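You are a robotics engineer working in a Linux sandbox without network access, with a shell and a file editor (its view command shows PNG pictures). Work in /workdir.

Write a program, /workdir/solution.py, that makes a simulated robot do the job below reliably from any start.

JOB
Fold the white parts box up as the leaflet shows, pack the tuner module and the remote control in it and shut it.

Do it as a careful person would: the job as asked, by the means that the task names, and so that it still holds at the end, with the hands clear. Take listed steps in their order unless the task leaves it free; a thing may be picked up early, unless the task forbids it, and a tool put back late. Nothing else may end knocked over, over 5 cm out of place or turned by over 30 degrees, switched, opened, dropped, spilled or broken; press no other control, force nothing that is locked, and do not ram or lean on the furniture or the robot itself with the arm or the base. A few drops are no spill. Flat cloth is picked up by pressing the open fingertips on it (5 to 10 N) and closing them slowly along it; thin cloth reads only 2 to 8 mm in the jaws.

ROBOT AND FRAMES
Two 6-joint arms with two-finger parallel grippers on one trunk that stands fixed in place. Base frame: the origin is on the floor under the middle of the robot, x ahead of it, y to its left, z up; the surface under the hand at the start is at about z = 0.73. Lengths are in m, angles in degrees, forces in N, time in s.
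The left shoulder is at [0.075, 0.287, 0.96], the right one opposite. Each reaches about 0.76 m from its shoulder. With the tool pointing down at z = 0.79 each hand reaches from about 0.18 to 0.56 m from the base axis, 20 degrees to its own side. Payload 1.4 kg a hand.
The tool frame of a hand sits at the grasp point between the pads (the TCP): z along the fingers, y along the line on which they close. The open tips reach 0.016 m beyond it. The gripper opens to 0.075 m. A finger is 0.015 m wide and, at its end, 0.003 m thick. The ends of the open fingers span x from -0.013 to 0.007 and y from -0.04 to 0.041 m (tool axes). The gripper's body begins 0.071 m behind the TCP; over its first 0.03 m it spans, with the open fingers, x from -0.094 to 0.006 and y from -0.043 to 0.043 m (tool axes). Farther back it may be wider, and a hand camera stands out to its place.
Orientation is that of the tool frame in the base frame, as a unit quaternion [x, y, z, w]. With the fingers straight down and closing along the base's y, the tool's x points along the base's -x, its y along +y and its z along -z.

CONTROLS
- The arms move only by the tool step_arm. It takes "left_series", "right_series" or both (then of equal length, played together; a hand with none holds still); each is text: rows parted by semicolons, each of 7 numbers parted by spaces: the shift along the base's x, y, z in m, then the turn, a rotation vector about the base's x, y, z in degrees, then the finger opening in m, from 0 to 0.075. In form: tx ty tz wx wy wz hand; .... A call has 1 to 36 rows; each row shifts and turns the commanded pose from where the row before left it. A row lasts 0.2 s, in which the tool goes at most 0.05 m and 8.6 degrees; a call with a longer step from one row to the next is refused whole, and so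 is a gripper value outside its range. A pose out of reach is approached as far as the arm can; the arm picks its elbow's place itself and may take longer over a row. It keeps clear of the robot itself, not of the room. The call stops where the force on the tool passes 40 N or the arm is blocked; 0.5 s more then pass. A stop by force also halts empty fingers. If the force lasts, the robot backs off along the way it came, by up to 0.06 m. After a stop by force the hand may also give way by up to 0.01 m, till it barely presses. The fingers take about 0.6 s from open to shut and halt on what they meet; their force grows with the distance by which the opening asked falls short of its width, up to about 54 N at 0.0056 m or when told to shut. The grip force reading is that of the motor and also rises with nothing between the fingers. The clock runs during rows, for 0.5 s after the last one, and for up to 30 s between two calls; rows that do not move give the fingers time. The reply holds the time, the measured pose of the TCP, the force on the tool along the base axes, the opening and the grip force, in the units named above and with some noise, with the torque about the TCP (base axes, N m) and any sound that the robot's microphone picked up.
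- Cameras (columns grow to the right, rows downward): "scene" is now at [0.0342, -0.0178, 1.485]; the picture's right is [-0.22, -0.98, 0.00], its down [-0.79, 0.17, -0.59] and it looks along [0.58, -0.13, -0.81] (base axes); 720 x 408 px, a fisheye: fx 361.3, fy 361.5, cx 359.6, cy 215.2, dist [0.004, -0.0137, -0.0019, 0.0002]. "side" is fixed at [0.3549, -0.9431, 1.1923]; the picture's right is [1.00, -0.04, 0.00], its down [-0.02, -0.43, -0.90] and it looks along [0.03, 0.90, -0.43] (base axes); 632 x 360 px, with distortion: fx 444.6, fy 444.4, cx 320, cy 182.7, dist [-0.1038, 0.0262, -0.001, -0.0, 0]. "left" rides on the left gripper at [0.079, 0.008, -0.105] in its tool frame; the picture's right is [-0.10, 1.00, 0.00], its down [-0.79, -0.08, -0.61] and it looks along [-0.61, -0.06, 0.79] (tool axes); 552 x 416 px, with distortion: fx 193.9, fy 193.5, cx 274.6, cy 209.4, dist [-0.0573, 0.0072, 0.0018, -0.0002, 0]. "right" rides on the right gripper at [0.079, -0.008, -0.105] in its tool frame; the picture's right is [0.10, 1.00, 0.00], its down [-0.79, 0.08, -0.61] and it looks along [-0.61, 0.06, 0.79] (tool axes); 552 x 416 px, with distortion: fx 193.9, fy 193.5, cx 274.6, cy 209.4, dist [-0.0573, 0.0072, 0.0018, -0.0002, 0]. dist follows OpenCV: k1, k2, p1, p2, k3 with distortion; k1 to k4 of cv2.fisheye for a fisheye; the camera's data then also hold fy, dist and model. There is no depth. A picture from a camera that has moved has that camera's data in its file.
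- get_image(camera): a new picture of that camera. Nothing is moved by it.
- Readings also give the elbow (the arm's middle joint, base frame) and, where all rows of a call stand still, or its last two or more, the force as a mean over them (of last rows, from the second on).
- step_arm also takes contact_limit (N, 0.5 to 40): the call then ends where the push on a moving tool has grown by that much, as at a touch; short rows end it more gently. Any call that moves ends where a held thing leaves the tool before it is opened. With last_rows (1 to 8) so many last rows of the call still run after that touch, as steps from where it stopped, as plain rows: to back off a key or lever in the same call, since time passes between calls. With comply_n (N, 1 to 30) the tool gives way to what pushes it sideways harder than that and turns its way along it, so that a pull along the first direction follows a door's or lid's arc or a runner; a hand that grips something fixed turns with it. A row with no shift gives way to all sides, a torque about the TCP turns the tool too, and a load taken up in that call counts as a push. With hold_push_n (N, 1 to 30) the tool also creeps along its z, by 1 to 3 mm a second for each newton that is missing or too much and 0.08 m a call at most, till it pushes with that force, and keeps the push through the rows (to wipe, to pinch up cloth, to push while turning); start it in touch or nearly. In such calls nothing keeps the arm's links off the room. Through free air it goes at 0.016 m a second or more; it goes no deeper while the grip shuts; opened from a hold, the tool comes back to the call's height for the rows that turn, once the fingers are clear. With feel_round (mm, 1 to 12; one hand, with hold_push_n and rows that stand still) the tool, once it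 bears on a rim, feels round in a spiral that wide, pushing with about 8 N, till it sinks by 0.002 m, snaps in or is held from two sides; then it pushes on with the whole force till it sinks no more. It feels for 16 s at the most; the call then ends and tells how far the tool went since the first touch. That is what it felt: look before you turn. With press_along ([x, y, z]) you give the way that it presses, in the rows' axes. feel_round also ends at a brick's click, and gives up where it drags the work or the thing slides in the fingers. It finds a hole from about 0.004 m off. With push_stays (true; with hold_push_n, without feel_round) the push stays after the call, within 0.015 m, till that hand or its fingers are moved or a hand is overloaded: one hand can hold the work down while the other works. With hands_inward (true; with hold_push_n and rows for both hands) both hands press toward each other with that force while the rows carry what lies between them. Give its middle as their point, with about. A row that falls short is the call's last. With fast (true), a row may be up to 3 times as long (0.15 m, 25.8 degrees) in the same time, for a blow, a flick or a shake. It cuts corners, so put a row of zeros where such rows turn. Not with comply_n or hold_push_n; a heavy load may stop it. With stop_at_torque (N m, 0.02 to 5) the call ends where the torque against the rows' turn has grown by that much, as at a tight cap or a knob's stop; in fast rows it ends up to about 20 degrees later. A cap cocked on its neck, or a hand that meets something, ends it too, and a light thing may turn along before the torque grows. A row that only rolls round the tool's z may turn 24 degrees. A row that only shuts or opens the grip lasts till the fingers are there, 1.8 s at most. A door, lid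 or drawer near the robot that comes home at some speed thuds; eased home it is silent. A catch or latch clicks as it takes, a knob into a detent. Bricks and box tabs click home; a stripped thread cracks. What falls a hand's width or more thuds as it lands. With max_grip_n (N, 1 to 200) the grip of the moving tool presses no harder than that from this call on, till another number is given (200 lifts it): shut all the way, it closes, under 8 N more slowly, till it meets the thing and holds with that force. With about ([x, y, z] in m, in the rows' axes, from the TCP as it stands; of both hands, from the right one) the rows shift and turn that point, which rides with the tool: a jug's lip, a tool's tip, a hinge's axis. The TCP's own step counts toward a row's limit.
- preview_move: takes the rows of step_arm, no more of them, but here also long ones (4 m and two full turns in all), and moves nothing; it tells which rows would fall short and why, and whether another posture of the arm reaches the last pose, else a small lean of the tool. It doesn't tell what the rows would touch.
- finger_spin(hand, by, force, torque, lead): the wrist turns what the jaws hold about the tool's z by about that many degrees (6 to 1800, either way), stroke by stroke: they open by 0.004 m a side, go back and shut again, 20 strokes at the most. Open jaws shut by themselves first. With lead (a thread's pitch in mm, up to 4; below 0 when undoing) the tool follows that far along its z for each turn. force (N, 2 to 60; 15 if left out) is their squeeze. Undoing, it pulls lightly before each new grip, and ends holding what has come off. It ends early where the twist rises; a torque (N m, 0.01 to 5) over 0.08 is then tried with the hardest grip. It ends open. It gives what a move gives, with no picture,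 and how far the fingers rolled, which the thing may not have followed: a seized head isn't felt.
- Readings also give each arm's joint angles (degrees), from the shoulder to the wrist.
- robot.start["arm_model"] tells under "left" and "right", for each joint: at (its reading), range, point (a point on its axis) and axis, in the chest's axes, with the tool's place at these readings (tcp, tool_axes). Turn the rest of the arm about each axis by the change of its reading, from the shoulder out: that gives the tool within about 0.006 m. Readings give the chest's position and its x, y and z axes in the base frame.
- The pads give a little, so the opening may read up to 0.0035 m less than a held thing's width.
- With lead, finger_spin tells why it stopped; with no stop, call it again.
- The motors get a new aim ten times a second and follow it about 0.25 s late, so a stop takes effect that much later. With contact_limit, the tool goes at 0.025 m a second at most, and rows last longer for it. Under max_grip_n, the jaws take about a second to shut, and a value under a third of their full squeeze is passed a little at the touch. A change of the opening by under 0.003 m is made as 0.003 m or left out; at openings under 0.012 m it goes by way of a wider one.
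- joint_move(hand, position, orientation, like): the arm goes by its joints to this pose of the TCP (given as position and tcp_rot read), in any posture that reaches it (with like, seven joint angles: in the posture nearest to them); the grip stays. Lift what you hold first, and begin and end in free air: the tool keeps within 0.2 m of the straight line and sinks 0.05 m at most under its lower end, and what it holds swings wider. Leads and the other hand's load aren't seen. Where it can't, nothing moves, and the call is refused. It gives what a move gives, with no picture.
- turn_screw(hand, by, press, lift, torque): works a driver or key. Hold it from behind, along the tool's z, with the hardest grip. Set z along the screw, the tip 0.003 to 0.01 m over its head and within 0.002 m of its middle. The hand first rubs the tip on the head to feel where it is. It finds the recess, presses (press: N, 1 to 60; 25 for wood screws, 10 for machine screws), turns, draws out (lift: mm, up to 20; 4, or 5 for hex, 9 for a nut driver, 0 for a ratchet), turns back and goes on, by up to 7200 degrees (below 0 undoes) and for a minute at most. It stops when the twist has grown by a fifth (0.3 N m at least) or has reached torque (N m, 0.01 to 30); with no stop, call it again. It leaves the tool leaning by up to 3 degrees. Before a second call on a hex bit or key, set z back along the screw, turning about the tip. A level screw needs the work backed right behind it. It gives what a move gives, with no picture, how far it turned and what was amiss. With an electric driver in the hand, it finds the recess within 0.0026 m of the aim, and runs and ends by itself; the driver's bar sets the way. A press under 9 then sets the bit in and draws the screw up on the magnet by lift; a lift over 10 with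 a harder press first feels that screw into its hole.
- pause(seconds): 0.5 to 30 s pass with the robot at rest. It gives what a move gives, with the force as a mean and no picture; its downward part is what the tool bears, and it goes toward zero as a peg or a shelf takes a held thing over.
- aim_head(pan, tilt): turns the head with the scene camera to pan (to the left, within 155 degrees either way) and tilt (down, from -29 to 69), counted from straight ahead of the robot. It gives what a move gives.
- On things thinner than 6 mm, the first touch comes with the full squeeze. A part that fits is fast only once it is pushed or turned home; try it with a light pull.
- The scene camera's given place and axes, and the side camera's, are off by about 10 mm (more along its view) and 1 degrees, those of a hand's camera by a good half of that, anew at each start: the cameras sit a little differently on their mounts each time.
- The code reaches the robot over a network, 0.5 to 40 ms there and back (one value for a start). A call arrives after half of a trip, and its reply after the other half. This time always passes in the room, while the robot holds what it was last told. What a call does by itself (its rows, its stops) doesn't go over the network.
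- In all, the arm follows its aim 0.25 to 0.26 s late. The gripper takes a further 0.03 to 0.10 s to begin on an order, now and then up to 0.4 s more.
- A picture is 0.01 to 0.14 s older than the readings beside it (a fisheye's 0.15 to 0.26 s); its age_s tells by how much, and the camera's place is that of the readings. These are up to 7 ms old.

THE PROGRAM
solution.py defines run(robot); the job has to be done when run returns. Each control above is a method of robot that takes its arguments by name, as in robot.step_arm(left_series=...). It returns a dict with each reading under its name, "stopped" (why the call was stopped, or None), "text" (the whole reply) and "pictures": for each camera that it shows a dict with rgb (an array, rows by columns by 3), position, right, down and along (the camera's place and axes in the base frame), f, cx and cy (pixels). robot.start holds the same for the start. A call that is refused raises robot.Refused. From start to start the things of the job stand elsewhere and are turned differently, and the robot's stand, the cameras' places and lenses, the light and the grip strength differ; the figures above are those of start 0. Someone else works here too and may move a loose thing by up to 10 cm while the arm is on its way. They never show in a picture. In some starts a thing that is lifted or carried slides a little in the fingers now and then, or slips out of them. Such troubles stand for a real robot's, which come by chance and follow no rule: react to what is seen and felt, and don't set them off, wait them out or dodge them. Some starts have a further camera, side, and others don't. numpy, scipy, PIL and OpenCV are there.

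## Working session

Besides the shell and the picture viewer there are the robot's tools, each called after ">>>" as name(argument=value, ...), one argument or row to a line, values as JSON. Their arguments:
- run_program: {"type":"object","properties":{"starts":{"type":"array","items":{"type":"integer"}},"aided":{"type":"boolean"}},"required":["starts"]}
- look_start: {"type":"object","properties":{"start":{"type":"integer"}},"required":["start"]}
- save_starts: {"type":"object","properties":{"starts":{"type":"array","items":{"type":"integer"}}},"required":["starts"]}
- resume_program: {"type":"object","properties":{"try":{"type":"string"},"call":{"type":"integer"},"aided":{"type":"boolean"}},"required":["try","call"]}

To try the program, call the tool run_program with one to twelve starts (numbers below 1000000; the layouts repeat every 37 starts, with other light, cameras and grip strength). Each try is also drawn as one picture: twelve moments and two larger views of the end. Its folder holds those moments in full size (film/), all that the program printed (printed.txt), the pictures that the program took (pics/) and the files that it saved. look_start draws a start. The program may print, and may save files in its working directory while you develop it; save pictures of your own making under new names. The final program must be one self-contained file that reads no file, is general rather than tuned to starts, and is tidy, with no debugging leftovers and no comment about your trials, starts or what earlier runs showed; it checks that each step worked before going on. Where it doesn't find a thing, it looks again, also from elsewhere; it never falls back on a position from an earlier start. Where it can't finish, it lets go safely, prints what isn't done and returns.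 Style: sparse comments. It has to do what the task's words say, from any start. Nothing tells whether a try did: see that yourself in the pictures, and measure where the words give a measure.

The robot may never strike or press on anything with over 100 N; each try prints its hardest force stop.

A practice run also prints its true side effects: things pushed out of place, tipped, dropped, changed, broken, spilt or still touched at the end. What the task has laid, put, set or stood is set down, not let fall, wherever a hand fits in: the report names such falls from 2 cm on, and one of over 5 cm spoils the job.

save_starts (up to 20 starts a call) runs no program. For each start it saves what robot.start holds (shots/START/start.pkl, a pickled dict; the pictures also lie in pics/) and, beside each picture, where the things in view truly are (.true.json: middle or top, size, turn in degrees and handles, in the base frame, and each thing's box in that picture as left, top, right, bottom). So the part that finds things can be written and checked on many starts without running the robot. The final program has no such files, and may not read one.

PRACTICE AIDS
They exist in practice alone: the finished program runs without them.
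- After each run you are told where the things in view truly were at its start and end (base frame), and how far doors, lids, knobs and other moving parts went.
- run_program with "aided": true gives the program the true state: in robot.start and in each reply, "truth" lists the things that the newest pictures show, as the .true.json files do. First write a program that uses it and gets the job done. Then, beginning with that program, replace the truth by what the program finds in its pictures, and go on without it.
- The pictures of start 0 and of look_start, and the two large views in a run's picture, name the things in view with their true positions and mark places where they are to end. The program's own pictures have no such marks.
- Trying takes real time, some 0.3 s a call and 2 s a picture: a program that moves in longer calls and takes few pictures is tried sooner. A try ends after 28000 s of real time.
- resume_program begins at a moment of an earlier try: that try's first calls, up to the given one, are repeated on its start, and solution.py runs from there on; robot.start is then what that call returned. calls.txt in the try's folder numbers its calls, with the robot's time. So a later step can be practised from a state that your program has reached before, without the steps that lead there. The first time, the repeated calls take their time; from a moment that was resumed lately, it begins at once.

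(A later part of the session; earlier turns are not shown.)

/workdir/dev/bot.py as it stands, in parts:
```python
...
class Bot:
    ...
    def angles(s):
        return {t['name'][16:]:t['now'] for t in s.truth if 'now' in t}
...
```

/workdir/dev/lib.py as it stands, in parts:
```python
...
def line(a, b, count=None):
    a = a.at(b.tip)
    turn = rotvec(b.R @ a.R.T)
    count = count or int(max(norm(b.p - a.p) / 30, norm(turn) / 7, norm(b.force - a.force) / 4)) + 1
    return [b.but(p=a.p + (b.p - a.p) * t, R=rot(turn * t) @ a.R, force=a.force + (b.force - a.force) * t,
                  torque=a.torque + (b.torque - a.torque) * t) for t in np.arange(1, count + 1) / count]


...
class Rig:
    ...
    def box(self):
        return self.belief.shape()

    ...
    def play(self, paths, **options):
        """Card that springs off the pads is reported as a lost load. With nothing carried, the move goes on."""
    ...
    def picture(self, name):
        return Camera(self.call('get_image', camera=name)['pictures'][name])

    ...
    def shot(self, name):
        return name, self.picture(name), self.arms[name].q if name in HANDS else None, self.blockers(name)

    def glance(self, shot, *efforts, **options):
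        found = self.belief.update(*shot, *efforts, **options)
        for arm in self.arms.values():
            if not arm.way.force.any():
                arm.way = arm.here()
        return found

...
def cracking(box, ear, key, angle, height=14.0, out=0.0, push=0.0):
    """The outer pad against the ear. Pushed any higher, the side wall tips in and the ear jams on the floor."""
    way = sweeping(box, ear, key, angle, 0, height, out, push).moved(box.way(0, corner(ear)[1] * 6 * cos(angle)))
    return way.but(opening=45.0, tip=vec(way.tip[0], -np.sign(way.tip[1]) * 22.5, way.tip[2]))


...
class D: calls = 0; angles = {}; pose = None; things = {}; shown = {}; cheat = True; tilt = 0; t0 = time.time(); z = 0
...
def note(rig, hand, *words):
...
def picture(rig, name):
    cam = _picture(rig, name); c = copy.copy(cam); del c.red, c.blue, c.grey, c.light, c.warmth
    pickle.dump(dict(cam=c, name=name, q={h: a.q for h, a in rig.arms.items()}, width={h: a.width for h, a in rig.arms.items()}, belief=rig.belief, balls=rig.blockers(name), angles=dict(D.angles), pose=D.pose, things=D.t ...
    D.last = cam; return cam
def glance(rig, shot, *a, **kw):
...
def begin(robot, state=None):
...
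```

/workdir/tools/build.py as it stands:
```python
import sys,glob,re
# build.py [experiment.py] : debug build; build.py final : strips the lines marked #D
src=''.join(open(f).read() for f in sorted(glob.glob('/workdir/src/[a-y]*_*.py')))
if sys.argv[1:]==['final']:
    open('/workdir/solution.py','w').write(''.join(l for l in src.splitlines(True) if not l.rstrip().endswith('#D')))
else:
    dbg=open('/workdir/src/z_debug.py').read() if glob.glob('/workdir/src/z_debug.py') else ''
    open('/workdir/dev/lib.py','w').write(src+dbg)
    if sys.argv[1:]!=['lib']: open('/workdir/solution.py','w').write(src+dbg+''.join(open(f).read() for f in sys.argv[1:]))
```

```bash
cd /workdir; cat src/cb_table.py src/i_lid.py; cat tools/sum.sh tools/ed.py; cat /tmp/ear.py /tmp/press.py /tmp/p.py
```

```text
class TopView:
    """A picture laid out on a level square: how grey and how light each place is, beside the wood."""

    def __init__(self, cam, shape, balls, centre, span, step):
        line = np.arange(-span, span + 1, step)
        self.step, self.points = step, centre + np.stack(np.meshgrid(line, line, [0], indexing='ij'), -1)[:, :, 0]
        points, size = self.points.reshape(-1, 3), (len(line), len(line))
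        far = norm(points - cam.p, axis=1)
        rays, at = (points - cam.p) / far[:, None], cam.project(self.points)
        self.seen = (cam.sees(points) & ~hidden(cam.p, rays, far, balls)).reshape(size)
        hits = shape.hits(cam.p, rays)
        self.floor = self.seen & (np.isfinite(hits[0]) & (hits.argmin(0) == 0)).reshape(size)
        self.bare = self.seen & (self.distances(np.isfinite(hits.min(0)).reshape(size)) > 5)
        warmth, light = sample(cam.warmth, at), sample(cam.light, at)
        wood = self.bare & (warmth > np.percentile(warmth[self.seen], 80) - 0.08) if self.seen.any() else self.seen
        wood = wood if wood.any() else np.ones(size, bool)
        self.grey = np.clip((np.median(warmth[wood]) - warmth - 0.04) / 0.12, 0, 1)
        self.light = light - np.median(light[wood])

    def distances(self, mask):
        return cv2.distanceTransform(np.uint8(~mask), cv2.DIST_L2, 5).clip(0, 1000) * self.step

    def mean_light(self, weight, radius):
        light, weight = (cv2.GaussianBlur(np.float32(image), (0, 0), radius / self.step) for image in (self.light * weight, weight))
        return light / (weight + 1e-3)

    def lookup(self, image, points):
        return sample(image, ((points - self.points[0, 0]) / self.step)[..., 1::-1])


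class Thing:
    """Something to pack, and the Y of its place in the box. Its yaw is that of its long axis."""
    width = 42.0

    def __init__(self, name, length, dark, place):
        self.name, self.length, self.dark, self.place = name, length, dark, place
        self.p, self.yaw, self.lifted, self.packed = None, 0.0, False, False

    def corners(self, yaw):
        return np.array(list(itertools.product((-self.length / 2, self.length / 2), (-21, 21), [0]))) @ rot(Z * yaw).T

    def distance(self, points):
        local = abs((points - self.p - Z * 8) @ rot(Z * self.yaw)) - (self.length / 2 + 6, 21, 9)
        return norm(np.maximum(local, 0), axis=-1)

    def match(self, view, cam, like, unlike, yaws):
        """The best fit of the silhouette: its score, place and yaw."""
        look, half, found = view.points.mean((0, 1)) - cam.p, int(119 / view.step), []
        for yaw in yaws:
            rays = look + np.r_[self.corners(yaw) + Z * 8, self.corners(yaw) - Z * 8]
            corners = ((rays * look[2] / rays[:, 2:] - look)[:, 1::-1] / view.step + half) * 16
            inside = np.zeros((2 * half + 1,) * 2, np.uint8)
            cv2.fillConvexPoly(inside, cv2.convexHull(np.int32(corners.round())), 1, cv2.LINE_8, 4)
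            ring = (view.distances(inside > 0) <= 14) & (inside == 0)
            good, bad = (cv2.filter2D(np.float32(image), -1, np.float32(mask / mask.sum()))[half:-half, half:-half]
                         for image, mask in ((like, inside), (unlike, ring)))
            i, j = np.unravel_index((good - bad).argmax(), good.shape)
            found.append((good[i, j] - bad[i, j], view.points[i + half, j + half] * (1, 1, 0) + Z * TABLE, yaw))
        return max(found, key=lambda f: f[0])

    def seek(self, cam, shape, balls, edge, centre, span):
        """Looks for the thing on the table about this place, and keeps what it finds."""
        yaws = np.arange(0, 180, 7.5)
        for span, step in ((span, 4), (24, 1.5)):
            view = TopView(cam, shape, balls, centre + Z * 8, span + 120, step)
            plain = view.bare & (view.points[..., 0] > edge - 10)
            dark = np.clip((view.mean_light(plain * (1 - view.grey), 35) - view.mean_light(plain * view.grey, 14)) / 0.3, 0, 1)
            like = plain * view.grey * (1 - 0.35 * abs(dark - self.dark))
            self.score, centre, yaw = self.match(view, cam, like, np.where(plain, view.grey, 0.4), yaws)
            yaws = yaw + np.arange(-12, 12.1, 1.5)
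        if self.score > 0.5:
            self.p, self.yaw = centre, self.yaw + wrap(2 * (yaw - self.yaw)) / 2
        return self.score > 0.5

    def lies_in(self, cam, shape, balls):
        """Whether it shows on the box's floor: as a dark patch, or as marks on the plain card."""
        view = TopView(cam, shape, balls, shape.point(0, 0, CARD), 100, 2)
        floor = view.distances(~view.floor) > 8
        marks = abs(view.light - view.mean_light(floor, 60 if self.dark else 8)) > (0.5 if self.dark else 0.07)
        return (floor & marks).sum() * view.step ** 2 > 900


class Table:
    """Its front edge, how far each place is from tall things and from any clutter, and the things lying on it."""

    def __init__(self, cam, shape, balls):
        view = self.view = TopView(cam, shape, balls, vec(450, 0, TABLE), 750, 5)
        xs, ys = view.points[:, 0, 0], view.points[0, :, 1]
        strip = abs(ys) < 380
        light = np.array([np.median(row[bare]) if bare.sum() > 20 else 0 for row, bare in zip(view.light[:, strip], view.bare[:, strip])])
        drops = (light[:-3] < light[3:] - 0.2) & (light[:-3] < -0.25) & (xs[3:] < shape.origin[0] - 40)
        self.edge = max(xs[:-3][drops], default=180) + 5
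        strange = view.bare & (view.grey > 0.5) & (view.points[..., 0] > self.edge + 15)
        strange = np.uint8(strange & (view.distances(view.seen & ~view.bare) > 10))
        tall = cv2.morphologyEx(strange, cv2.MORPH_OPEN, np.ones((11, 11))) > 0
        self.tall, self.small = view.distances(tall), cv2.morphologyEx(strange, cv2.MORPH_OPEN, np.ones((2, 2))) > 0
        self.clutter, self.things = view.distances(self.small), []
        self.foot = min(view.points[tall & (abs(ys) < 250) & (xs > shape.origin[0])[:, None], 0], default=800)

    def single_out(self, thing):
        self.small &= norm(self.view.points - thing.p, axis=-1) > thing.length / 2 + 25
        self.clutter = self.view.distances(self.small)
        self.things.append(thing)

    def room(self, points):
        """How far points are from all that stands or lies here. The tall things lean back."""
        height = points[:, 2] - TABLE
        return np.min([self.view.lookup(self.tall, points - np.outer(height, X * 0.35)),
                       np.maximum(self.view.lookup(self.clutter, points), height - 45),
                       *(thing.distance(points) for thing in self.things)], 0)


# ---------------------------------------------------------------- the lid

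FLOOR = [(x, y, CARD) for y in (10, -10, 30, -28) for x in (0, -35, 35)]


def back_push(angle):
    """The force at the back wall's top that holds it at this angle."""
    return STIFF * 193 * (12 + 0.47 * angle) / 58


def lifting(box, key, back, lid, opening=0.0, off=0.0, load=0.0):
    """A wing between the fingers."""
    (wing, slant, side, _), box = key, box.folded({'back': back, 'lid': lid})
    k, wall, s = NAMES.index(wing), NAMES.index('back'), corner(wing)[0]
    z = box.R[k] @ (-s * cos(slant), -sin(slant), 0)
    x = box.R[k] @ (-s * sin(slant), cos(slant), 0) * side
    spot, force = box.on(k, vec(s * 117, 215 - slant / 2, CARD / 2)) - z * off, box.R[wall, :, 2] * load * back_push(back)
    torque = np.cross(box.on(wall, vec(s * 92, 129.7, 0)) - spot, force)
    return Way(spot, np.c_[x, np.cross(z, x), z], TIP, opening, force, torque)


def plan_lift(rig, box):
    workers, card = [], box.standing(family('back'))
    for hand, *key in itertools.product(HANDS, ('right wing', 'left wing'), (15, 35, 50), (1, -1), (78, 68, 58)):
        top = key[3]
        states = [(0, 0, 30, 50), (10, top - 10), (top + 5, -5, 0, 0, 1), (36, top - 36, 30, 70)]
        option = Option(rig, hand, key, [lifting(box, key, *state) for state in states], card, (78 - top) / 30)
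        option.limit(Option(rig, hand, key, [lifting(box, key, 0, 0, 30)], box.standing([key[0]])).margin)
        workers.append(option)
    return with_holder(rig, box, workers, FLOOR, box.folded({'back': 83}).standing())


def lift_lid(rig, worker, holder):
    """Works both creases of the lid by one wing, till a finger can get under it."""
    hand, key, top = worker.hand, worker.key, worker.key[3]

    def way(*state):
        return lifting(rig.box, key, *state)
    rig.park(hand)
    hold(rig, holder)
    rig.approach(hand, way(rig.box.angles['back'], rig.box.angles['lid'], 30, 70))
    first = rig.box.angles['back'], rig.box.angles['lid'], 0, 0, 0
    bent, upright, last = (10, top - 10, 0, 0, 0), (top + 5, -5, 0, 0, 1), (36, top - 36, 0, 0, 0)
    rig.go(hand, way(*first[:2], 30, 35), way(*first[:2], 30))
    rig.play({hand: [way(*first)] * 3 + [way(*state) for state in between(first, bent, count=10)] + [way(*bent)] * 15})
    note(rig, hand, 'bent')  #D
    rig.play({hand: [way(*state) for state in between(bent, upright, count=12)]})
    note(rig, hand, 'upright')  #D
    rig.call('pause', seconds=5)
    free = way(*last[:2], 30)
    rig.play({hand: [way(*state) for state in between(upright, last, count=8)] + [free] * 3 + line(free, way(*last[:2], 30, 70), 4)})
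    note(rig, hand, 'let go')  #D
    rig.belief.doubt(SLOTS['box'], (3, 3, 1.5))
    rig.belief.expect('back', top * 0.21, 4)
    rig.belief.expect('lid', top * 0.2, 7)
    rig.look(hand)
    rig.park(hand)
    release(rig, holder.hand)


def raising(box, key, back, lid, load=0.0, off=0.0, most=70):
    """Shut fingers behind the back wall's top, the hand low enough to stay under the lid."""
    lean = np.clip(120 - back - lid, 40, most)
    way = nudging(box.folded({'back': back, 'lid': lid}), 'back', key, 126, lean, 0.0, load * back_push(back), facing=-1)
    return way.moved(box.way(0, off, off / 4 + (70 - most) * 3))


def plan_raise(rig, box):
    states = [(20, 15, 0, 160, 40), (20, 15, 0, 130), (20, 15), (60, 15, 1), (90, 15, 1.4)]
    workers = [Option(rig, hand, key, [raising(box, key, *state) for state in states], [], abs(key[0]) / 100 + abs(key[2]) / 60)
               for hand in HANDS for key in NUDGES]
    return with_holder(rig, box, workers, FLOOR, box.folded({'back': 90, 'lid': 22}).standing())


def raise_back(rig, worker, holder):
    """Holds the back wall upright till its crease has set."""
    hand, key = worker.hand, worker.key

    def way(*state):
        return raising(rig.box, key, *state)
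    rig.park(hand)
    hold(rig, holder)
    rig.approach(hand, way(rig.box.angles['back'], rig.box.angles['lid'], 0, 160, 40))
    back, lid = rig.box.angles['back'], rig.box.angles['lid']
    rig.go(hand, *(way(back, lid, 0, off) for off in (130, 60, 30, 15, 6)))
    note(rig, hand, 'under')  #D
    rig.play({hand: [way(*state) for state in between((back, lid, 0), (back + 15, lid, 1), (75, lid, 1), (90, lid, 1.4), count=5)]})
    note(rig, hand, 'raised')  #D
    rig.call('pause', seconds=15)
    rig.play({hand: [way(*state) for state in between((90, lid, 1.4, 0), (48, lid, 0, 0), (48, lid, 0, 110), count=8)]})
    note(rig, hand, 'away')  #D
    rig.belief.doubt(SLOTS['box'], (3, 3, 1.5))
    rig.belief.expect('back', 46, 4)
    rig.belief.expect('lid', lid + 5, 7)
    rig.look(hand)
    release(rig, holder.hand)


def shutting(box, key, back, lid, ahead=0.0, torque=0.0):
    """A fingertip on the lid that pushes forward with a given force, and down as hard as this torque takes."""
    lean, reach = np.interp(back + lid, (70, 125, 150), (50, 28, 18)), np.interp(lid, (25, 55), (47, 50))
    way = nudging(box.folded({'back': back, 'lid': lid}), 'lid', key, 129.7 + reach, lean, facing=-1)
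    return way.but(force=box.way(0, -ahead, -max((torque / reach - ahead * cos(lid)) / max(sin(lid), 0.7), 0)))


def stopping(box, key, off=0.0, push=0.0):
    """Shut fingers at the outside of the front wall."""
    return nudging(box, 'front', key, -119, 32, 0.0, push).moved(box.way(0, -off))


def tucking(box, key, lid, flap, load=0.0, off=0.0):
    """The side of a finger against the flap's edge, pushing it toward the lid's crease."""
    box = box.folded({'back': 90, 'lid': lid, 'flap': flap})
    way = nudging(box, 'flap', key, 312, np.interp(flap, (60, 108), (0, 17)))
    push = load * STIFF * 175 * (12 + 0.47 * flap) / (133 * 49.6 * sin(flap))
    return way.but(tip=vec(-4, way.tip[1] * 3.8, -2), force=(box.point(0, 71.5, 70) - way.p) * push).moved(box.way(0, -off))


def closing(box, key, lid, push=0.0):
    """The hand that tucked the flap, now on the lid's front."""
    return nudging(box.folded({'back': 90, 'lid': lid}), 'lid', key, 240, 20, 0.0, push)


def felt_lid(box, arm):
    """The lid's angle, from where a fingertip lies on it."""
    _, y, z = (arm.here().p - box.origin) @ box.axes
    return azimuth((z - 59.7, 71.5 - y)) + np.degrees(CARD / 2 / np.hypot(z - 59.7, 71.5 - y))


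def plan_lid(rig, box):
    states = [(48, 15), (88, 35, 2, 70), (90, 58, 3, 200), (90, 78, 4, 700)]
    found = [(-np.inf, -9, None, None)]
    for hand in HANDS:
        workers = [Option(rig, hand, key, [shutting(box, key, *state) for state in states], [], abs(key[2]) / 60)
                   for key in NUDGES if key[0] == 0]
        helpers = [Option(rig, other(hand), key, [stopping(box, key), tucking(box, key, 58, 50, 0, 30),
                                                  tucking(box, key, 58, 110, 1), closing(box, key, 90, 10)], [], abs(key[2]) / 60)
                   for key in NUDGES if key[0] == 0]
        found.append(best_pair(workers, helpers))
    return max(found, key=lambda f: f[0])[1:]


def shut_lid(rig, worker, second):
    """One hand brings the lid over, close to its crease, so that the back wall is up before the wings come down.
    The other keeps the box from sliding, and then tucks in the flap, whose spring is what holds the lid shut."""
    hand, helper, key = worker.hand, second.hand, second.key

    def entry(off):
        return shutting(rig.box, worker.key, rig.box.angles['back'], rig.box.angles['lid']).moved(rig.box.way(0, off, off / 4))
    rig.approach(helper, stopping(rig.box, key, 15).moved(Z * 50))
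    rig.go(helper, stopping(rig.box, key, 10), stopping(rig.box, key, 3), stopping(rig.box, key))
    rig.approach(hand, entry(100))
    rig.go(hand, entry(40), entry(20), entry(10), entry(3))
    box, back, lid = rig.box, rig.box.angles['back'], rig.box.angles['lid']
    states = between((back, lid, 0, 0), (max(back, 70), max(lid, 27), 1, 45), (88, max(lid, 35), 1.8, 70),
                     (90, max(lid, 48), 2, 105), (90, 58, 1.8, 125), (90, 58, 0.8, 110), count=6)
    rig.play({hand: [shutting(box, worker.key, *state) for state in states],
              helper: [stopping(box, key, 0, state[2] * 0.5) for state in states]})
    note(rig, hand, 'over', fmt([felt_lid(box, rig.arms[hand])]))  #D
    rig.belief.expect('back', 62, 5)
    rig.belief.expect('lid', 40, 12)
    if felt_lid(box, rig.arms[hand]) < 45:
        raise Trouble('the wings did not go into the box')
    flap = box.angles['flap']
    rig.go(helper, stopping(box, key, 8), stopping(box, key, 55).moved(Z * 15), tucking(box, key, 58, flap, 0, 35),
           tucking(box, key, 58, flap, 0, 15), tucking(box, key, 58, flap, 0, 5))
    note(rig, helper, 'ready')  #D
    states = [(58, flap, 0), (58, flap + 12, 0.7), (58, 85, 1), (57, 110, 1.15), (58, 110, 1.15)]
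    for a, b in zip(states, states[1:]):
        rig.play({helper: [tucking(box, key, *state) for state in between(a, b, count=6)],
                  hand: [shutting(box, worker.key, 90, lid, 0.8 + 2 * load, 110 + 70 * load) for lid, _, load in between(a, b, count=6)]})
        note(rig, helper, fmt(b)); note(rig, hand, '')  #D
    for state in (64, 3.7, 350), (70, 4, 500), (76, 4, 650):
        rig.play({hand: line(rig.arms[hand].way, shutting(box, worker.key, 90, *state), 5)})
        note(rig, hand, fmt(state), fmt([felt_lid(box, rig.arms[hand])])); note(rig, helper, '')  #D
    free = tucking(box, key, 58, 110, 0, 20).moved(Z * 5)
    rig.play({helper: line(rig.arms[helper].way, free, 6), hand: line(rig.arms[hand].way, shutting(box, worker.key, 90, 80, 1.5, 220), 6)})
    note(rig, hand, 'tucked', fmt([felt_lid(box, rig.arms[hand])]))  #D
    rig.belief.expect('flap', 62, 8)
    if felt_lid(box, rig.arms[hand]) < 75:
        raise Trouble('the flap did not go into the box')
    rig.go(helper, free.moved(box.way(0, -10, 50)), closing(box, key, 65), closing(box, key, 74))
    rig.play({helper: [closing(box, key, lid) for lid in np.linspace(76, 90, 8)],
              hand: line(rig.arms[hand].way, shutting(box, worker.key, 90, 88, 2, 200), 8)})
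    for push in (1, 2, 3, 4.5, 6, 8):
        if felt_lid(box, rig.arms[helper]) < 90.5:
            rig.go(helper, closing(box, key, 92, push))
    note(rig, helper, 'shut', fmt([felt_lid(box, rig.arms[helper])]))  #D
    rig.call('pause', seconds=15)
    release(rig, hand)
    release(rig, helper)
    note(rig, helper, 'both off')  #D
    for name, angle, sigma in (('back', 88, 2), ('lid', 88, 10), ('flap', 86, 2), ('right back ear', 92, 2), ('left back ear', 92, 2)):
        rig.belief.expect(name, angle, sigma)
    rig.park(hand)
    rig.park(helper)
    rig.call('pause', seconds=5)
    rig.look(helper)
#!/bin/bash
# the unusual lines of each log of a run
for d in /workdir/runs/$1_*; do echo "-- ${d##*/}"; grep -E "Trying|Stopped|>>|ROUTE|packed|END|Trace|Error|folded" $d/log.txt | grep -v "heard: click, click" | cut -c1-${2:-200}; done
import glob
def sub(*pairs):
    """Replace in whichever source file has the text; all must match exactly once before anything is written."""
    S={f:open(f).read() for f in glob.glob('/workdir/src/*.py')}
    for a,b in pairs:
        hits=[f for f,s in S.items() if a in s]
        assert len(hits)==1 and S[hits[0]].count(a)==1,(hits,a)
        S[hits[0]]=S[hits[0]].replace(a,b)
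    for f,s in S.items(): open(f,'w').write(s)
import glob,re,sys,collections
rows=collections.defaultdict(list)
for f in sorted(glob.glob('/workdir/runs/%s*/log.txt' % sys.argv[1])):
    A={}; key=None
    for l in open(f):
        if 'VISION' in l or '>>' in l: continue
        for k,v in re.findall(r'\b([RL]side|[RL][FB]ear) (-?\d+)', '|'.join(l.split('|')[1:])): A[k]=int(v)
        m=re.search(r'== fold in the (\w+) (\w+) ear \((\w+), (.*?)\) \(', l)
        if m: key=m[4]; S=m[1][0].upper(); E=S+m[2][0].upper()+'ear'; s0,e0=A.get(S+'side'),A.get(E,0); first=True
        elif '==' in l: key=None
        if key and first and (' cracked ' in l or 'Trying' in l):
            first=False
            rows[key].append('%s/%d>%s'%(s0,e0,'JAM' if 'Trying' in l else '%d/%d'%(A.get(S+'side'),A.get(E,0))))
for k in sorted(rows): print(k,'::',' '.join(rows[k]))
import glob,re,sys
rows=[]
for f in sorted(glob.glob('/workdir/runs/%s*/log.txt' % sys.argv[1])):
    key=None; seen=set()
    L=open(f).read().split('\n')
    for i,l in enumerate(L):
        m=re.search(r'== crease the (\w+) side \((\w+), (.*?)\) \(', l)
        if m: key=m.groups()
        elif '==' in l: key=None
        if key and ' pressed ' in l:
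            a=re.search(r'[RL]side (-?\d+)', l); e=re.search(r'[RL]Fear (-?\d+)', l)
            up=[x for x in L[i+1:i+4] if ' up ' in x]
            r=re.search(r'[RL]side (-?\d+)', up[0]) if up else None; e2=re.search(r'[RL]Fear (-?\d+)', up[0]) if up else None
            t=re.search(r'tip (\S+) (\S+) (\S+) err (\S+) (\S+) (\S+) F (\S+) (\S+) (\S+)', l).groups()
            s=1 if key[0]=='right' else -1
            rows.append((key[2], f.split('/')[-2][:3]+'_'+f.split('start')[-1][:2], 'again' if key[0] in seen else '', int(a[1]) if a else None, int(e[1]) if e else None, int(r[1]) if r else None, int(e2[1]) if e2 else None, 'x %d z %s' % (s*int(t[0]), t[2]), 'Fin %d Fz %s' % (-s*int(t[6]), t[8])))
            seen.add(key[0])
for r in sorted(rows, key=lambda r:(r[0].split(', ')[1:], r[3] or 0)): print(*r)
import sys; sys.path.insert(0,'/workdir/dev')
from lib import *
import glob,time
from multiprocessing import Pool
def one(d):
    P=load(sorted(glob.glob(d+'/p_*scene.pkl'))[0]); cam=P['cam']; cam.develop(); B=P['belief']; t=time.time()
    rig=Rig.__new__(Rig); a,_=load(d+'/st/1.pkl'); vars(rig).update(a); rig.belief=B; rig.failed=set()
    for arm in rig.arms.values(): arm.belief=B
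    B.update('scene',cam,None,P['balls'],ANYWHERE); c=B.camera('scene',cam,None)
    things=[Thing('tuner module',70,False,-17),Thing('remote control',120,True,33)]
    rig.table=Table(c,B.shape(),P['balls'])
    for th in things: th.seek(c,B.shape(),P['balls'],rig.table.edge,vec(450,0,TABLE),680); rig.table.single_out(th)
    first = max(HANDS, key=lambda side: plan_fold(rig, rig.box, side + ' side')[1].worth)
    out=[d[14:],'e%.0f'%rig.table.edge,fmt(place_of(rig.box)),first]
    for g,group in enumerate(stages(first,things)):
        out.append('|')
        for k,st in enumerate(group):
            m=st.plan(rig,rig.box)[0]
            if (k==0 and g) or m<0.3*st.need:
                try: goal=choose_place(rig,group[k:])
                except Trouble as e: out.append('NOPLACE'); goal=None
                if goal: B.x[18:21]=goal; out.append('['+fmt(goal)+']'); m=st.plan(rig,rig.box)[0]
            out.append('%.1f'%m)
            if not st.usual:
                th=st.subject[0]; rig.table.things.remove(th); m,o=plan_pack(rig,rig.box,th); out.append('(%.1f t%d h%d)'%(m,o.key[1],o.key[6]))
                if m<0.15: m,o,gl=plan_fetch(rig,rig.box,th); out.append('F(%.1f %s %s)'%(m,o.key,gl.key))
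            for n,v in st.usual.items(): B.expect(n,v,1)
    return ' '.join(out)+' %.0fs'%(time.time()-t)
if __name__=='__main__':
    with Pool(2) as p:
        for r in p.imap(one,sorted(glob.glob('runs/060_*'))): print(r,flush=True)
```

```bash
cd /workdir; python /tmp/ear.py '06[35]'; grep -n -A14 "== fold in" runs/065_start84/log.txt | cut -c1-220 | head -90
```

```text
-1, 30, 12, -20 :: 86/-23>JAM
-1, 30, 12, 0 :: 82/-23>JAM 86/-8>86/78 86/-8>89/35
-1, 41, 12, 0 :: 80/-23>JAM
-1, 41, 3, -20 :: 83/-23>JAM
-1, 41, 3, 0 :: 81/-14>84/72 80/-14>84/72 82/-4>82/71 87/-30>JAM 82/-30>JAM 80/-14>87/67 80/-9>84/77 86/-8>83/75 80/-8>84/73 80/-2>83/68 86/-13>82/72 79/-13>82/73 79/-1>84/69 87/-11>82/72 80/-11>84/74 73/-5>84/72 86/-12>86/72 85/-7>83/72 85/-6>83/73 81/-6>81/73 82/-1>85/65 80/-8>84/75 75/-1>82/70 85/-5>82/73 79/-5>84/72 79/-1>83/71 85/-7>83/71 80/-7>83/71 82/-13>84/75 81/-8>83/70 85/-5>83/70 83/-5>87/72 82/-1>82/71 81/-1>83/69 79/-8>82/71 90/-29>JAM 81/-29>JAM 81/-22>JAM 91/5>91/75 79/-8>83/70 83/-8>83/69 80/-8>82/71 81/-1>81/70 85/-4>83/70 78/-4>85/73 85/-5>83/75 82/-5>84/70
-1, 41, 3, 20 :: 83/-23>JAM
1, 0, 3, 0 :: 87/-29>JAM
1, 15, 12, 0 :: 79/-7>74/72 84/-1>76/73
1, 15, 3, -20 :: 87/-24>87/73 86/22>82/63
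1, 15, 3, 0 :: 80/-14>80/74 86/-9>77/72 84/-2>80/71 75/-12>78/73 73/-8>73/71 82/-1>79/74 86/-8>77/72 81/-1>78/71 86/-13>76/69 85/-8>80/74 84/-1>80/75 78/-1>78/70 84/-8>82/70
1, 30, 12, 0 :: 85/-4>83/69
1, 30, 3, 0 :: 84/-4>80/72 84/-1>79/71 90/4>83/72 84/-1>81/72
51:126 == fold in the right front ear (left, -1, 41, 3, 0) (right, 0 50 3, -50, 10, -90) 1.00 at 413 20 179 |
52-   130 VISION right True 0.81 -0.1 -19.6 -2.7 {}
53-   134 VISION left True 0.65 -0.1 -18.9 -2.7 {}
54-Trying again to fold in the right front ear: the right front ear jammed.
55-   145 VISION scene True 0.80 -8.4 -20.9 -2.8 {'RFear': '-28/4'}
56:145 == fold in the right front ear (left, 1, 30, 3, 0) (right, 0 50 3, -50, 10, -90) 1.00 at 419 8 171 | RFear 4 | box moved 14 -10 -8 tilt 0
57-   149 VISION right True 0.82 -6.5 -21.6 -3.0 {}
58-   153 VISION left True 0.74 -5.8 -21.6 -3.1 {}
59-154 cracked | l tip 58 -83 21 err -1 3 0 F -0 1 -0 g 44.8 | RFear 72 Rside 83
60-156 swept | l tip 63 -52 23 err 5 3 0 F -0 2 -1 g 53.4 | RFear 118
61-157 top | l tip 77 -35 23 err -0 -2 -1 F -0 1 -1 g 27.5 | RFear 150 Rside 81
62-159 up | l tip 30 -93 84 err -0 1 -1 F 1 -2 2 g 57.3 | RFear 89
63-   161 VISION left True 0.80 -6.7 -20.6 -3.2 {}
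64:163 == fold in the right back ear (right, -1, 41, 3, 0) (left, 0 -50 3, 50, 10, 90) 0.37 at 421 7 171 |
65-   167 VISION left True 0.84 -4.8 -21.7 -3.3 {}
66-   171 VISION right True 0.79 -5.1 -22.1 -3.3 {}
67-   172 >> ['stopped in row 10 (right hand): the force on the tool passed its limit at 40 N (the readings are from after the stop); the commanded pose is now the measured one'] ['2 -1 0', '0 -1 -1']
68-Trying again to fold in the right back ear: a move was cut short: stopped in row 10 (right hand): the force on the tool passed its limit at 40 N (the readings are from after the stop); the commanded pose is now the me
69-   182 VISION scene True 0.76 -9.7 -24.6 -2.3 {'RBear': '-29/-22'}
70:182 == fold in the right back ear (right, -1, 41, 3, 0) (left, 0 -50 3, 50, 10, 90) 0.40 at 422 6 171 | RBear -22 | box moved 5 2 -1 tilt 0
71-   186 VISION left True 0.82 -9.1 -25.2 -2.4 {}
72-   190 VISION right True 0.76 -6.1 -24.1 -2.5 {}
73-Trying again to fold in the right back ear: the right back ear jammed.
74-   201 VISION scene True 0.79 -6.1 -24.3 -3.5 {'Rside': '83/91', 'RBear': '-21/5'}
75:201 == fold in the right back ear (right, -1, 41, 3, 0) (left, 0 -50 3, 50, 10, 90) 0.76 at 426 7 170 | Rside 91 RBear 5
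76-   205 VISION left True 0.67 -6.0 -24.6 -3.5 {'Rside': '83/91'}
77-   209 VISION right True 0.62 -6.0 -24.5 -3.5 {'Rside': '84/91'}
78-210 cracked | r tip 54 82 24 err -5 -5 3 F -0 -2 -2 g 44.8 | RBear 75
79-212 swept | r tip 58 49 25 err -0 -6 2 F -1 -4 -4 g 53.1 | Rside 86 RBear 117
80-213 top | r tip 85 32 22 err -3 4 -2 F -1 -5 -5 g 15.4 | RBear 162
81-215 up | r tip 31 93 83 err -0 -0 -2 F 1 2 1 g 56.6 | Rside 84 RBear 97
82-   217 VISION right True 0.73 -4.4 -25.8 -3.6 {}
83-218 nudged | r tip 94 21 42 err -3 1 0 F -3 1 1 g 40.0 | Rside 92
84-219 left | r tip 112 20 84 err -0 0 -1 F 0 0 0 g 39.7 |
85:221 == fold in the left front ear (left, 1, 15, 3, 0) (right, 0 100 3, -90, 10, 45) 0.30 at 428 5 170 |
86-   225 VISION right True 0.85 -4.3 -25.7 -3.5 {}
87-   229 VISION left True 0.78 -4.2 -25.7 -3.6 {}
88-230 cracked | l tip -55 -82 18 err 4 4 -3 F 1 1 1 g 45.1 | back 2 Lside 82 LFear 70 | box moved -6 -2 3 tilt 2
89-232 swept | l tip -61 -50 27 err -3 5 4 F -0 2 -1 g 53.4 | back 0 Lside 79 LFear 120
90-233 top | l tip -76 -37 24 err 1 -5 0 F 0 1 -2 g 26.6 | LFear 149
91-235 up | l tip -31 -92 82 err -1 1 -3 F 1 -0 1 g 57.3 | LFear 88
92-   237 VISION left True 0.78 -0.4 -24.7 -3.5 {}
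93:239 == fold in the left back ear (right, -1, 41, 3, 0) (left, 0 -100 3, 90, 10, 90) 1.00 at 426 4 172 |
94-   243 VISION left True 0.76 -3.1 -24.6 -3.5 {}
95-   247 VISION right True 0.69 -3.3 -24.4 -3.6 {}
96-248 cracked | r tip -57 83 21 err 2 -3 -0 F 0 -2 -1 g 44.8 | Lside 83 LBear 70
97-250 swept | r tip -61 53 24 err -3 -3 1 F -0 -2 -1 g 53.8 | Lside 81 LBear 114
98-251 top | r tip -88 32 23 err -0 4 -1 F -0 -2 -2 g 15.7 | LBear 165
99-253 up | r tip -30 95 84 err 1 1 -1 F -0 -1 -1 g 56.6 | Lside 79 LBear 98
100-   255 VISION right True 0.67 -2.4 -24.4 -3.6 {}
101-256 nudged | r tip -95 21 37 err 2 1 -5 F 4 0 -0 g 40.0 | Lside 92
102-257 left | r tip -110 21 78 err 2 2 -7 F 0 1 3 g 39.7 | Lside 85
103-259 == bend the top of the front wall (left, 0, 1, 25) 1.07 at 424 5 172 |
104-   262 VISION left True 0.77 -2.5 -24.5 -3.6 {}
105-   265 VISION left True 0.67 -2.6 -24.3 -3.6 {}
106-271 pinch from -0 inset 6 top 30 end 66 wait 12.0 | l tip -1 -124 73 err -1 0 -2 F 1 -1 5 g 74.6 | top 4 inner 4
107-   273 VISION left True 0.81 -4.0 -23.9 -3.6 {}
```

```bash
cd /workdir; python /tmp/press.py '06[35]' | cut -c1-110; cat src/c_see.py | sed -n 150,310p
```

```text
0, -45, -10, 25 065_81  143 -14 84 -1 x 62 z 21 Fin 5 Fz -10
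0, -45, -10, 25 063_37  144 -16 84 -4 x 59 z 21 Fin 4 Fz -11
0, -45, -10, 25 063_50  144 -15 84 -2 x 59 z 22 Fin 4 Fz -11
0, -45, -10, 25 063_63  144 -17 85 -4 x 57 z 22 Fin 4 Fz -12
-45, -45, -10, 25 065_84  144 -20 84 -8 x 55 z 21 Fin 4 Fz -11
0, -45, -10, 25 065_89  144 -18 85 -5 x 59 z 22 Fin 4 Fz -11
0, -45, 5, 0 063_71  145 -20 85 -7 x 58 z 24 Fin 4 Fz -14
45, -45, 5, 0 063_55  147 -28 86 -13 x 57 z 26 Fin 3 Fz -13
0, -90, -10, -25 065_88  142 -12 84 -1 x 59 z 22 Fin 5 Fz -9
0, -90, -10, -25 063_55  143 -14 84 -1 x 60 z 22 Fin 5 Fz -10
0, -90, -10, 0 065_77  144 -17 85 -5 x 58 z 25 Fin 3 Fz -11
0, -90, -10, 0 065_81  144 -17 85 -5 x 59 z 27 Fin 4 Fz -12
0, -90, -10, 0 065_89  144 -16 85 -4 x 56 z 27 Fin 4 Fz -13
0, -90, 5, 0 065_79  146 -21 85 -7 x 59 z 27 Fin 3 Fz -12
0, -90, 5, 0 065_82  146 -22 86 -8 x 59 z 28 Fin 3 Fz -14
0, -90, 5, 0 063_49  147 -30 87 -14 x 56 z 26 Fin 4 Fz -13
-45, -90, 5, 0 065_80  147 -28 86 -13 x 55 z 27 Fin 3 Fz -12
0, -90, 5, 0 063_37  148 -30 87 -14 x 59 z 29 Fin 4 Fz -13
0, -90, 5, 0 063_47  150 -38 88 -17 x 57 z 29 Fin 4 Fz -14
0, -90, 5, 0 065_84  156 -62 90 -29 x 54 z 26 Fin 3 Fz -12
-45, 0, -10, 0 065_79  138 -7 81 -1 x 71 z 22 Fin 5 Fz -7
45, 0, -10, 0 065_82  138 -6 81 -1 x 78 z 14 Fin 6 Fz -10
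-45, 0, 5, 0 065_76  156 -60 90 -29 x 53 z 22 Fin 3 Fz -11
0, 45, -10, -25 063_47  144 -16 84 -4 x 60 z 22 Fin 4 Fz -11
0, 45, 5, 0 063_50  146 -22 86 -8 x 60 z 26 Fin 4 Fz -14
0, 45, 5, 0 063_68  146 -27 86 -12 x 58 z 26 Fin 3 Fz -11
0, 45, 5, 0 065_88  146 -21 86 -8 x 60 z 26 Fin 3 Fz -12
0, 90, -10, 0 065_77  142 -12 84 -1 x 58 z 25 Fin 4 Fz -10
0, 90, -10, 0 065_75  143 -14 84 -1 x 57 z 26 Fin 5 Fz -7
0, 90, -10, 0 065_76  144 -16 85 -4 x 58 z 26 Fin 4 Fz -11
0, 90, -10, 0 063_71  145 -19 85 -6 x 60 z 26 Fin 4 Fz -13
0, 90, 5, 0 065_80  144 -20 85 -8 x 56 z 27 Fin 3 Fz -11
0, 90, 5, 0 063_49  146 -23 86 -9 x 58 z 27 Fin 4 Fz -13
0, 90, 5, 0 063_68  146 -21 86 -8 x 57 z 27 Fin 3 Fz -13
0, 90, 5, 0 065_75  146 -22 86 -8 x 58 z 27 Fin 3 Fz -13
0, 90, 5, 0 063_63  148 -26 87 -11 x 57 z 28 Fin 4 Fz -14
0, 90, 5, 0 063_47 again 156 -61 92 -30 x 54 z 23 Fin 3 Fz -11
        self.at, normals, size = cam.across(self.points, along[i])
        self.normals = normals * np.sign(dot(normals, cam.project(self.points + beside[i]) - self.at))[:, None]
        self.weight = np.minimum(size * 6 / 5, 1) * np.where(self.brown, 1, 0.6)

    def contrast(self, cam, at, reach):
        """From -0.5 to 1, how much the picture looks like these edges at these places."""
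        step = self.normals * np.reshape(reach, (-1, 1))
        warmer = (sample(cam.warmth, at + step) - sample(cam.warmth, at - step)) / 0.15
        inner, middle, outer = (sample(cam.light, at + step * t) for t in (-1, 0.3, 1))
        change = np.maximum(abs(outer - inner), np.minimum(inner, outer) - middle) / 0.15
        return np.clip(np.where(self.brown, warmer, change), -0.5, 1)

    def measure(self, cam, reach):
        """How far out from each place the edge lies in the picture, and whether it was found."""
        steps = np.arange(-reach - 3, reach + 3.01, 0.5)
        at = self.at[:, None] + self.normals[:, None] * steps[:, None]
        red, blue, warmth, light = (sample(image, at) for image in (cam.red, cam.blue, cam.warmth, cam.light))
        browner = np.maximum(blue[:, :-2] - blue[:, 2:], 0.8 * (red[:, 2:] - red[:, :-2]))[:, 5:-5]
        slopes = np.where(self.brown[:, None], browner, 120 * abs(light[:, :-2] - light[:, 2:])[:, 5:-5])
        fits = np.where(self.brown[:, None], warmth[:, 9:-3] - warmth[:, 1:-11] > 0.05, reach <= 5)
        strength, offset = peak(slopes, slopes * fits, steps[6:-6])
        return offset + 0.28 * self.brown, (strength > 4) & (abs(offset) < reach)


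SLOTS = {'left': slice(0, 6), 'right': slice(6, 12), 'scene': slice(12, 18), 'box': slice(18, 21)}
CREASES = slice(21, None)
DRIFT = vec(0.2, 0.2, 0.25, 0.45, 0.35, 0.35)
# Ways to fit a picture: how far the box may have moved, the grids to search, the reaches of the edge search.
NEAR = ((0, (), (8, 5, 3, 2)), (4, ((15, 4, 3),), (5, 3, 2)), (8, (), (30, 20, 12, 6, 3, 2)),
        (16, ((40, 8, 6), (8, 3, 2)), (14, 8, 5, 3, 2)))
FAR = (*NEAR[:2], NEAR[3], (60, ((120, 30, 12), (18, 8, 5), (6, 3, 2)), (8, 5, 3, 2)))
ANYWHERE = [(100, ((span, 180, step), (24, 12, 6), (8, 3, 2)), (8, 5, 3, 2)) for span, step in ((165, 15), (220, 11))]


class Belief:
    """A Kalman filter over the errors of the joint readings and of the scene camera, the box's place
    and the angles of its creases."""

    def __init__(self, mounts):
        self.mounts, self.table = mounts, (180.0, 570.0)
        sigma = np.r_[[1, 1.5, 2, 2.5, 2, 2] * 2, 8, 8, 15, 1, 1, 1, 100, 100, 90, [0.3] * (len(NAMES) - 1)]
        self.x, self.P = np.zeros(len(sigma)), np.diag(sigma ** 2)
        self.x[SLOTS['box']] = 420, 60, 180

    def shape(self, x=None):
        x = self.x if x is None else x
        return Shape(*x[SLOTS['box']], dict(zip(NAMES[1:], x[CREASES])))

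    def doubt(self, slot, sigma):
        i = np.arange(len(self.x))[slot]
        self.P[i, i] += np.square(sigma)

    def expect(self, name, angle, sigma):
        i = CREASES.start + NAMES.index(name) - 1
        self.P[i], self.P[:, i] = 0, 0
        self.x[i], self.P[i, i] = angle, sigma ** 2

    def camera(self, name, cam, q, x=None):
        error = (self.x if x is None else x)[SLOTS[name]]
        if name == 'scene':
            return cam.shifted(error)
        (p, R), (place, turn) = forward(name, q + error), self.mounts[name]
        return cam.placed(p + R @ place, R @ turn)

    def search(self, cam, balls, skip, x, span, turn, step):
        """The best place of the box on a grid about its supposed one."""
        shape = self.shape(x)
        edge = Outline(cam, shape, balls, self.table, skip)
        line = np.arange(-(span // step), span // step + 1) * step
        shifts = np.array(list(itertools.product(line, line, [0])))
        normals, best = edge.normals, (-np.inf, None)
        for yaw in np.arange(-(turn // (step * 0.4)), turn // (step * 0.4) + 1) * step * 0.4:
            points = (edge.points - shape.origin) @ rot(Z * yaw).T + shape.origin
            if turn > 20:
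                edge.normals = normals @ rot(Z * yaw)[:2, :2]
            reach = np.clip(0.9 * step / edge.pixel, 2, 12)
            scores = edge.contrast(cam, cam.project(points + shifts[:, None]), reach) @ edge.weight
            scores = scores / (edge.weight.sum() + 1) - 0.03 * (norm(shifts, axis=1) / span) ** 2
            if scores.max() > best[0]:
                best = scores.max(), (*shifts[scores.argmax(), :2], yaw)
        x[SLOTS['box']] += best[1]

    def scan(self, cam, balls, x, loose):
        """The best angles of some creases, which may be far from the expected ones, and how well they fit."""
        for i in list(loose) * min(len(loose), 2):
            mean, sigma = self.x[i], self.P[i, i] ** 0.5
            angles, scores = np.arange(-90 * ('ear' in loose[i]), min(mean + 3 * sigma, 130), 2.5), []
            for x[i] in angles:
                edge = Outline(cam, self.shape(x), balls, self.table)
                reach = np.clip(1.6 / edge.pixel, 1.5, 3)
                scores.append((edge.contrast(cam, edge.at, reach) - 0.4) @ edge.weight)
            k = np.argmax(scores - np.minimum(0.5 * ((angles - mean) / sigma) ** 2, 4))
            x[i] = angles[k]
        return scores[k], x

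    def slopes(self, name, cam, q, x, edge):
        shape = self.shape(x)
        pull = np.stack([dot(cam.project(edge.points + d * 0.1) - edge.at, edge.normals) for d in (X, Y, Z)], 1) * 10

        def turning(centres, axes):
            return np.radians(dot(np.cross(axes, edge.points[:, None] - centres), pull[:, None]))
        J = np.zeros((len(pull), len(x)))
        J[:, SLOTS['box']] = np.c_[pull[:, :2], turning(shape.origin[None], Z[None])]
        pivots, axes = (np.array([PANELS[n][k] for n in NAMES[1:]]) for k in (1, 2))
        panels = np.arange(1, len(NAMES))
        J[:, CREASES] = turning(shape.on(panels, pivots), np.einsum('nij,nj->ni', shape.R[1:], axes)) * HANGS[edge.panel]
        if name == 'scene':
            J[:, SLOTS[name]] = -np.c_[pull @ cam.R, turning(cam.p[None], cam.R.T)]
        else:
            J[:, SLOTS[name]] = -turning(*chain(name, q + x[SLOTS[name]])[:2])
        return J

    def refine(self, name, raw, q, balls, skip, x, reaches, moved):
        prior = self.P.copy()
        prior[SLOTS['box'], SLOTS['box']] += np.diag(vec(moved, moved, moved / 3) ** 2)
        prior = np.linalg.inv(prior)
        for reach in reaches:
            cam = self.camera(name, raw, q, x)
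            edge = Outline(cam, self.shape(x), balls, self.table, skip)
            offset, found = edge.measure(cam, reach)
            J, dx = self.slopes(name, cam, q, x, edge), np.zeros(len(x))
            for _ in range(5):
                misfit = offset - J @ dx
                w = found * edge.weight / (1 + (misfit / max(0.6, reach / 4)) ** 2) / 1.5 ** 2
                information = prior + J.T * w @ J
                dx = np.linalg.solve(information, J.T @ (w * offset) + prior @ (self.x - x))
            x = x + dx
        good = edge.weight[found & (abs(misfit) < 1.2)].sum()
        return good / (edge.weight.sum() + 15), x, np.linalg.inv(information), moved

    def update(self, name, raw, q, balls, efforts=NEAR, least=0.45):
        """Takes in a picture, unless too small a share of the box's edges is found in it."""
        if name in HANDS:
            self.doubt(SLOTS[name], DRIFT)
        self.doubt(CREASES, np.where(self.x[CREASES] > 5, 0.7, 0.05))
        loose = {i: panel for i, panel in enumerate(NAMES[1:], CREASES.start) if self.P[i, i] > 6.5 ** 2}
        skip, tries, before = [child for panel in loose.values() for child in family(panel)], [], self.x.copy()
        for moved, grids, reaches in efforts:
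            x = self.x.copy()
            for grid in grids:
                self.search(self.camera(name, raw, q), balls, skip, x, *grid)
            tries.append(self.refine(name, raw, q, balls, skip, x, reaches, moved))
            if tries[-1][0] > 0.7:
                break
        self.share, x, P, moved = max(tries, key=lambda t: t[0] - 0.01 * t[3] ** 0.5)
        if loose:
            starts = [x, np.where(np.isin(range(len(x)), list(loose)), 0, x)]
            starts = starts[:1 + (sum(self.P[i, i] > 20 ** 2 for i in loose) > 1)]
            x = max((self.scan(self.camera(name, raw, q, x), balls, x, loose) for x in starts), key=lambda f: f[0])[1]
            self.x[list(loose)] = x[list(loose)]
            self.share, x, P, _ = self.refine(name, raw, q, balls, (), x, (4, 3, 2), moved)
        self.x, self.P = (x, P) if self.share > least else (before, self.P)
        return self.share > least

    def touch(self, hand, q, tip, height):
        """Takes in that a fingertip rests on something of known height."""
        self.doubt(SLOTS[hand], 2 * DRIFT)
        q, slope = q + self.x[SLOTS[hand]], np.zeros(len(self.x))
        slope[SLOTS[hand]] = np.radians(jacobian(hand, q, tip)[2])
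        (p, R), gain = forward(hand, q), self.P @ slope / (slope @ self.P @ slope + 1)
        self.x, self.P = self.x + gain * (height - (p + R @ tip)[2]), self.P - np.outer(gain, slope @ self.P)
```

```bash
cd /workdir; ls runs/065_start84/st | sort -n | tr '\n' ' ' | cut -c1-600; cat > exp/e.py <<'EOF'
def run(robot):
    rig = begin(robot, ('065_start84', 133))
    hand, key, ear = 'left', (-1, 41, 3, 0), 'right front ear'
    rig.glance(rig.shot(hand), least=0.5)
    angle = rig.box.angles[ear]
    print('belief ear', angle, 'side', rig.box.angles['right side'], D.angles)
    def astride(angle, *state):
        return cracking(rig.box, ear, key, angle, *state)
    above = astride(angle, 85, 20)
    rows = line(rig.arms[hand].way, above) + line(above, astride(angle, 8, 20), 5) + [astride(angle, 7, 10)]
    try:
        rig.play({hand: rows[:-1]}); note(rig, hand, 'down'); rig.picture('left'); rig.picture('right')
        rig.play({hand: rows[-1:]}); note(rig, hand, 'near')
        for a in np.linspace(angle, 70, 14)[:9]:
            rig.play({hand: [astride(a, 7 + max(a, 0) / 5, 0, 2)]}); D.shown = {'pose': D.shown['pose']}; note(rig, hand, 'a %.0f' % a)
            rig.picture('right'); rig.picture('left')
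    except Trouble as e: print(e)
EOF
python tools/build.py exp/e.py
```

```text
1.pkl 5.pkl 8.pkl 9.pkl 11.pkl 12.pkl 14.pkl 15.pkl 16.pkl 17.pkl 18.pkl 20.pkl 21.pkl 23.pkl 24.pkl 25.pkl 26.pkl 27.pkl 29.pkl 30.pkl 32.pkl 33.pkl 34.pkl 35.pkl 36.pkl 38.pkl 39.pkl 41.pkl 42.pkl 43.pkl 44.pkl 45.pkl 47.pkl 48.pkl 50.pkl 51.pkl 52.pkl 54.pkl 56.pkl 57.pkl 59.pkl 60.pkl 61.pkl 63.pkl 64.pkl 65.pkl 67.pkl 68.pkl 69.pkl 70.pkl 72.pkl 73.pkl 75.pkl 76.pkl 78.pkl 79.pkl 80.pkl 81.pkl 82.pkl 84.pkl 85.pkl 87.pkl 88.pkl 89.pkl 90.pkl 91.pkl 93.pkl 94.pkl 96.pkl 97.pkl 98.pkl 99.pkl 100.pkl 102.pkl 103.pkl 105.pkl 106.pkl 107.pkl 108.pkl 109.pkl 111.pkl 112.pkl 114.pkl 115.pkl 116.
```

>>> resume_program(
  try="065_start84",
  call=133,
  aided=true,
)

```text
start 84: the program ran to its end; ended at 232 s after 32 calls; force stops 0; side effects: parts box is still touched; parts box right front ear is still touched; picture: runs/074_start84/film.png
truly, at the start (base frame, m): white parts box middle [0.457, 0.035, 0.731], turned 146.0 degrees; tuner module middle [0.327, 0.401, 0.738], turned 84.0 degrees; white parts box inside top [0.456, 0.033, 0.733], turned 146.0 degrees; remote control middle [0.605, -0.259, 0.738], turned -77.0 degrees; white parts box right front ear middle [0.408, 0.186, 0.731], turned to -0.0 degrees (shut 90.0, open 0.0); green magnet ring middle [0.288, -0.486, 0.745], turned -78.0 degrees; white parts box right side middle [0.353, 0.105, 0.731], turned to -0.0 degrees (shut 90.0, open 0.0); spacer ring middle [0.388, -0.485, 0.745], turned -90.0 degrees; blue magnet ring middle [0.288, -0.552, 0.745], turned -78.0 degrees; white parts box front wall middle [0.514, 0.118, 0.731], turned to -0.0 degrees (shut 90.0, open 0.0); white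 parts box wall top middle [0.532, 0.145, 0.731], turned to -0.0 degrees (shut 90.0, open 0.0); white parts box inner wall middle [0.55, 0.171, 0.731], turned to -0.0 degrees (shut 90.0, open 0.0); red magnet ring middle [0.383, -0.55, 0.745], turned -105.0 degrees; ring board middle [0.338, -0.585, 0.737], turned -90.0 degrees; white parts box right back ear middle [0.298, 0.024, 0.731], turned to 0.0 degrees (shut 90.0, open 0.0); spacer ring middle [0.293, -0.619, 0.745], turned -90.0 degrees
truly, at the end (base frame, m): white parts box middle [0.413, 0.039, 0.731], turned -178.0 degrees; tuner module middle [0.327, 0.401, 0.738], turned 84.0 degrees; white parts box inside top [0.413, 0.037, 0.733], turned -178.0 degrees; remote control middle [0.605, -0.259, 0.738], turned -77.0 degrees; white parts box back wall middle [0.417, -0.062, 0.731], turned to 0.1 degrees (shut 90.0, open 0.0); white parts box right front ear middle [0.313, 0.132, 0.76], turned to 0.1 degrees (shut 90.0, open 0.0); white parts box left back ear middle [0.52, -0.054, 0.76], turned to -7.5 degrees (shut 90.0, open 0.0); white parts box left side middle [0.512, 0.043, 0.761], turned to 84.4 degrees (shut 90.0, open 0.0); white parts box right side middle [0.317, 0.035, 0.761], turned to 92.0 degrees (shut 90.0, open 0.0); white parts box right back ear middle [0.307, -0.06, 0.761], turned to -28.8 degrees (shut 90.0, open 0.0); white parts box lid middle [0.421, -0.157, 0.732], turned to -0.1 degrees (shut 90.0, open 0.0); white parts box wall top middle [0.407, 0.172, 0.732], turned to -0.0 degrees (shut 90.0, open 0.0); white parts box front wall middle [0.409, 0.139, 0.732], turned to 0.1 degrees (shut 90.0, open 0.0); white parts box inner wall middle [0.406, 0.204, 0.732], turned to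 -0.0 degrees (shut 90.0, open 0.0); white parts box left front ear middle [0.512, 0.14, 0.76], turned to -7.5 degrees (shut 90.0, open 0.0); white parts box left lid wing middle [0.534, -0.156, 0.732], turned to 0.2 degrees (shut 90.0, open 0.0)
truly, parts that move: white parts box right front ear turns from 90 (shut) to 0 (open) degrees: -0 at the start, -62 to 0.1 on the way, 0.1 at the end; white parts box right side turns from 90 (shut) to 0 (open) degrees: -0 at the start, -0 to 156.3 on the way, 92 at the end; white parts box front wall turns from 90 (shut) to 0 (open) degrees: -0 at the start, -0 to 0.3 on the way, 0.1 at the end; white parts box wall top turns from 90 (shut) to 0 (open) degrees: -0 at the start, -0 to -0 on the way, -0 at the end; white parts box inner wall turns from 90 (shut) to 0 (open) degrees: -0 at the start, -0 to -0 on the way, -0 at the end; white parts box right back ear turns from 90 (shut) to 0 (open) degrees: 0 at the start, -62 to 0.1 on the way, -28.8 at the end; white parts box lid flap turns from 90 (shut) to 0 (open) degrees: -0 at the start, -0 to -0 on the way, 0 at the end; white parts box lid turns from 90 (shut) to 0 (open) degrees: -0 at the start, -0.1 to 0.1 on the way, -0.1 at the end
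```

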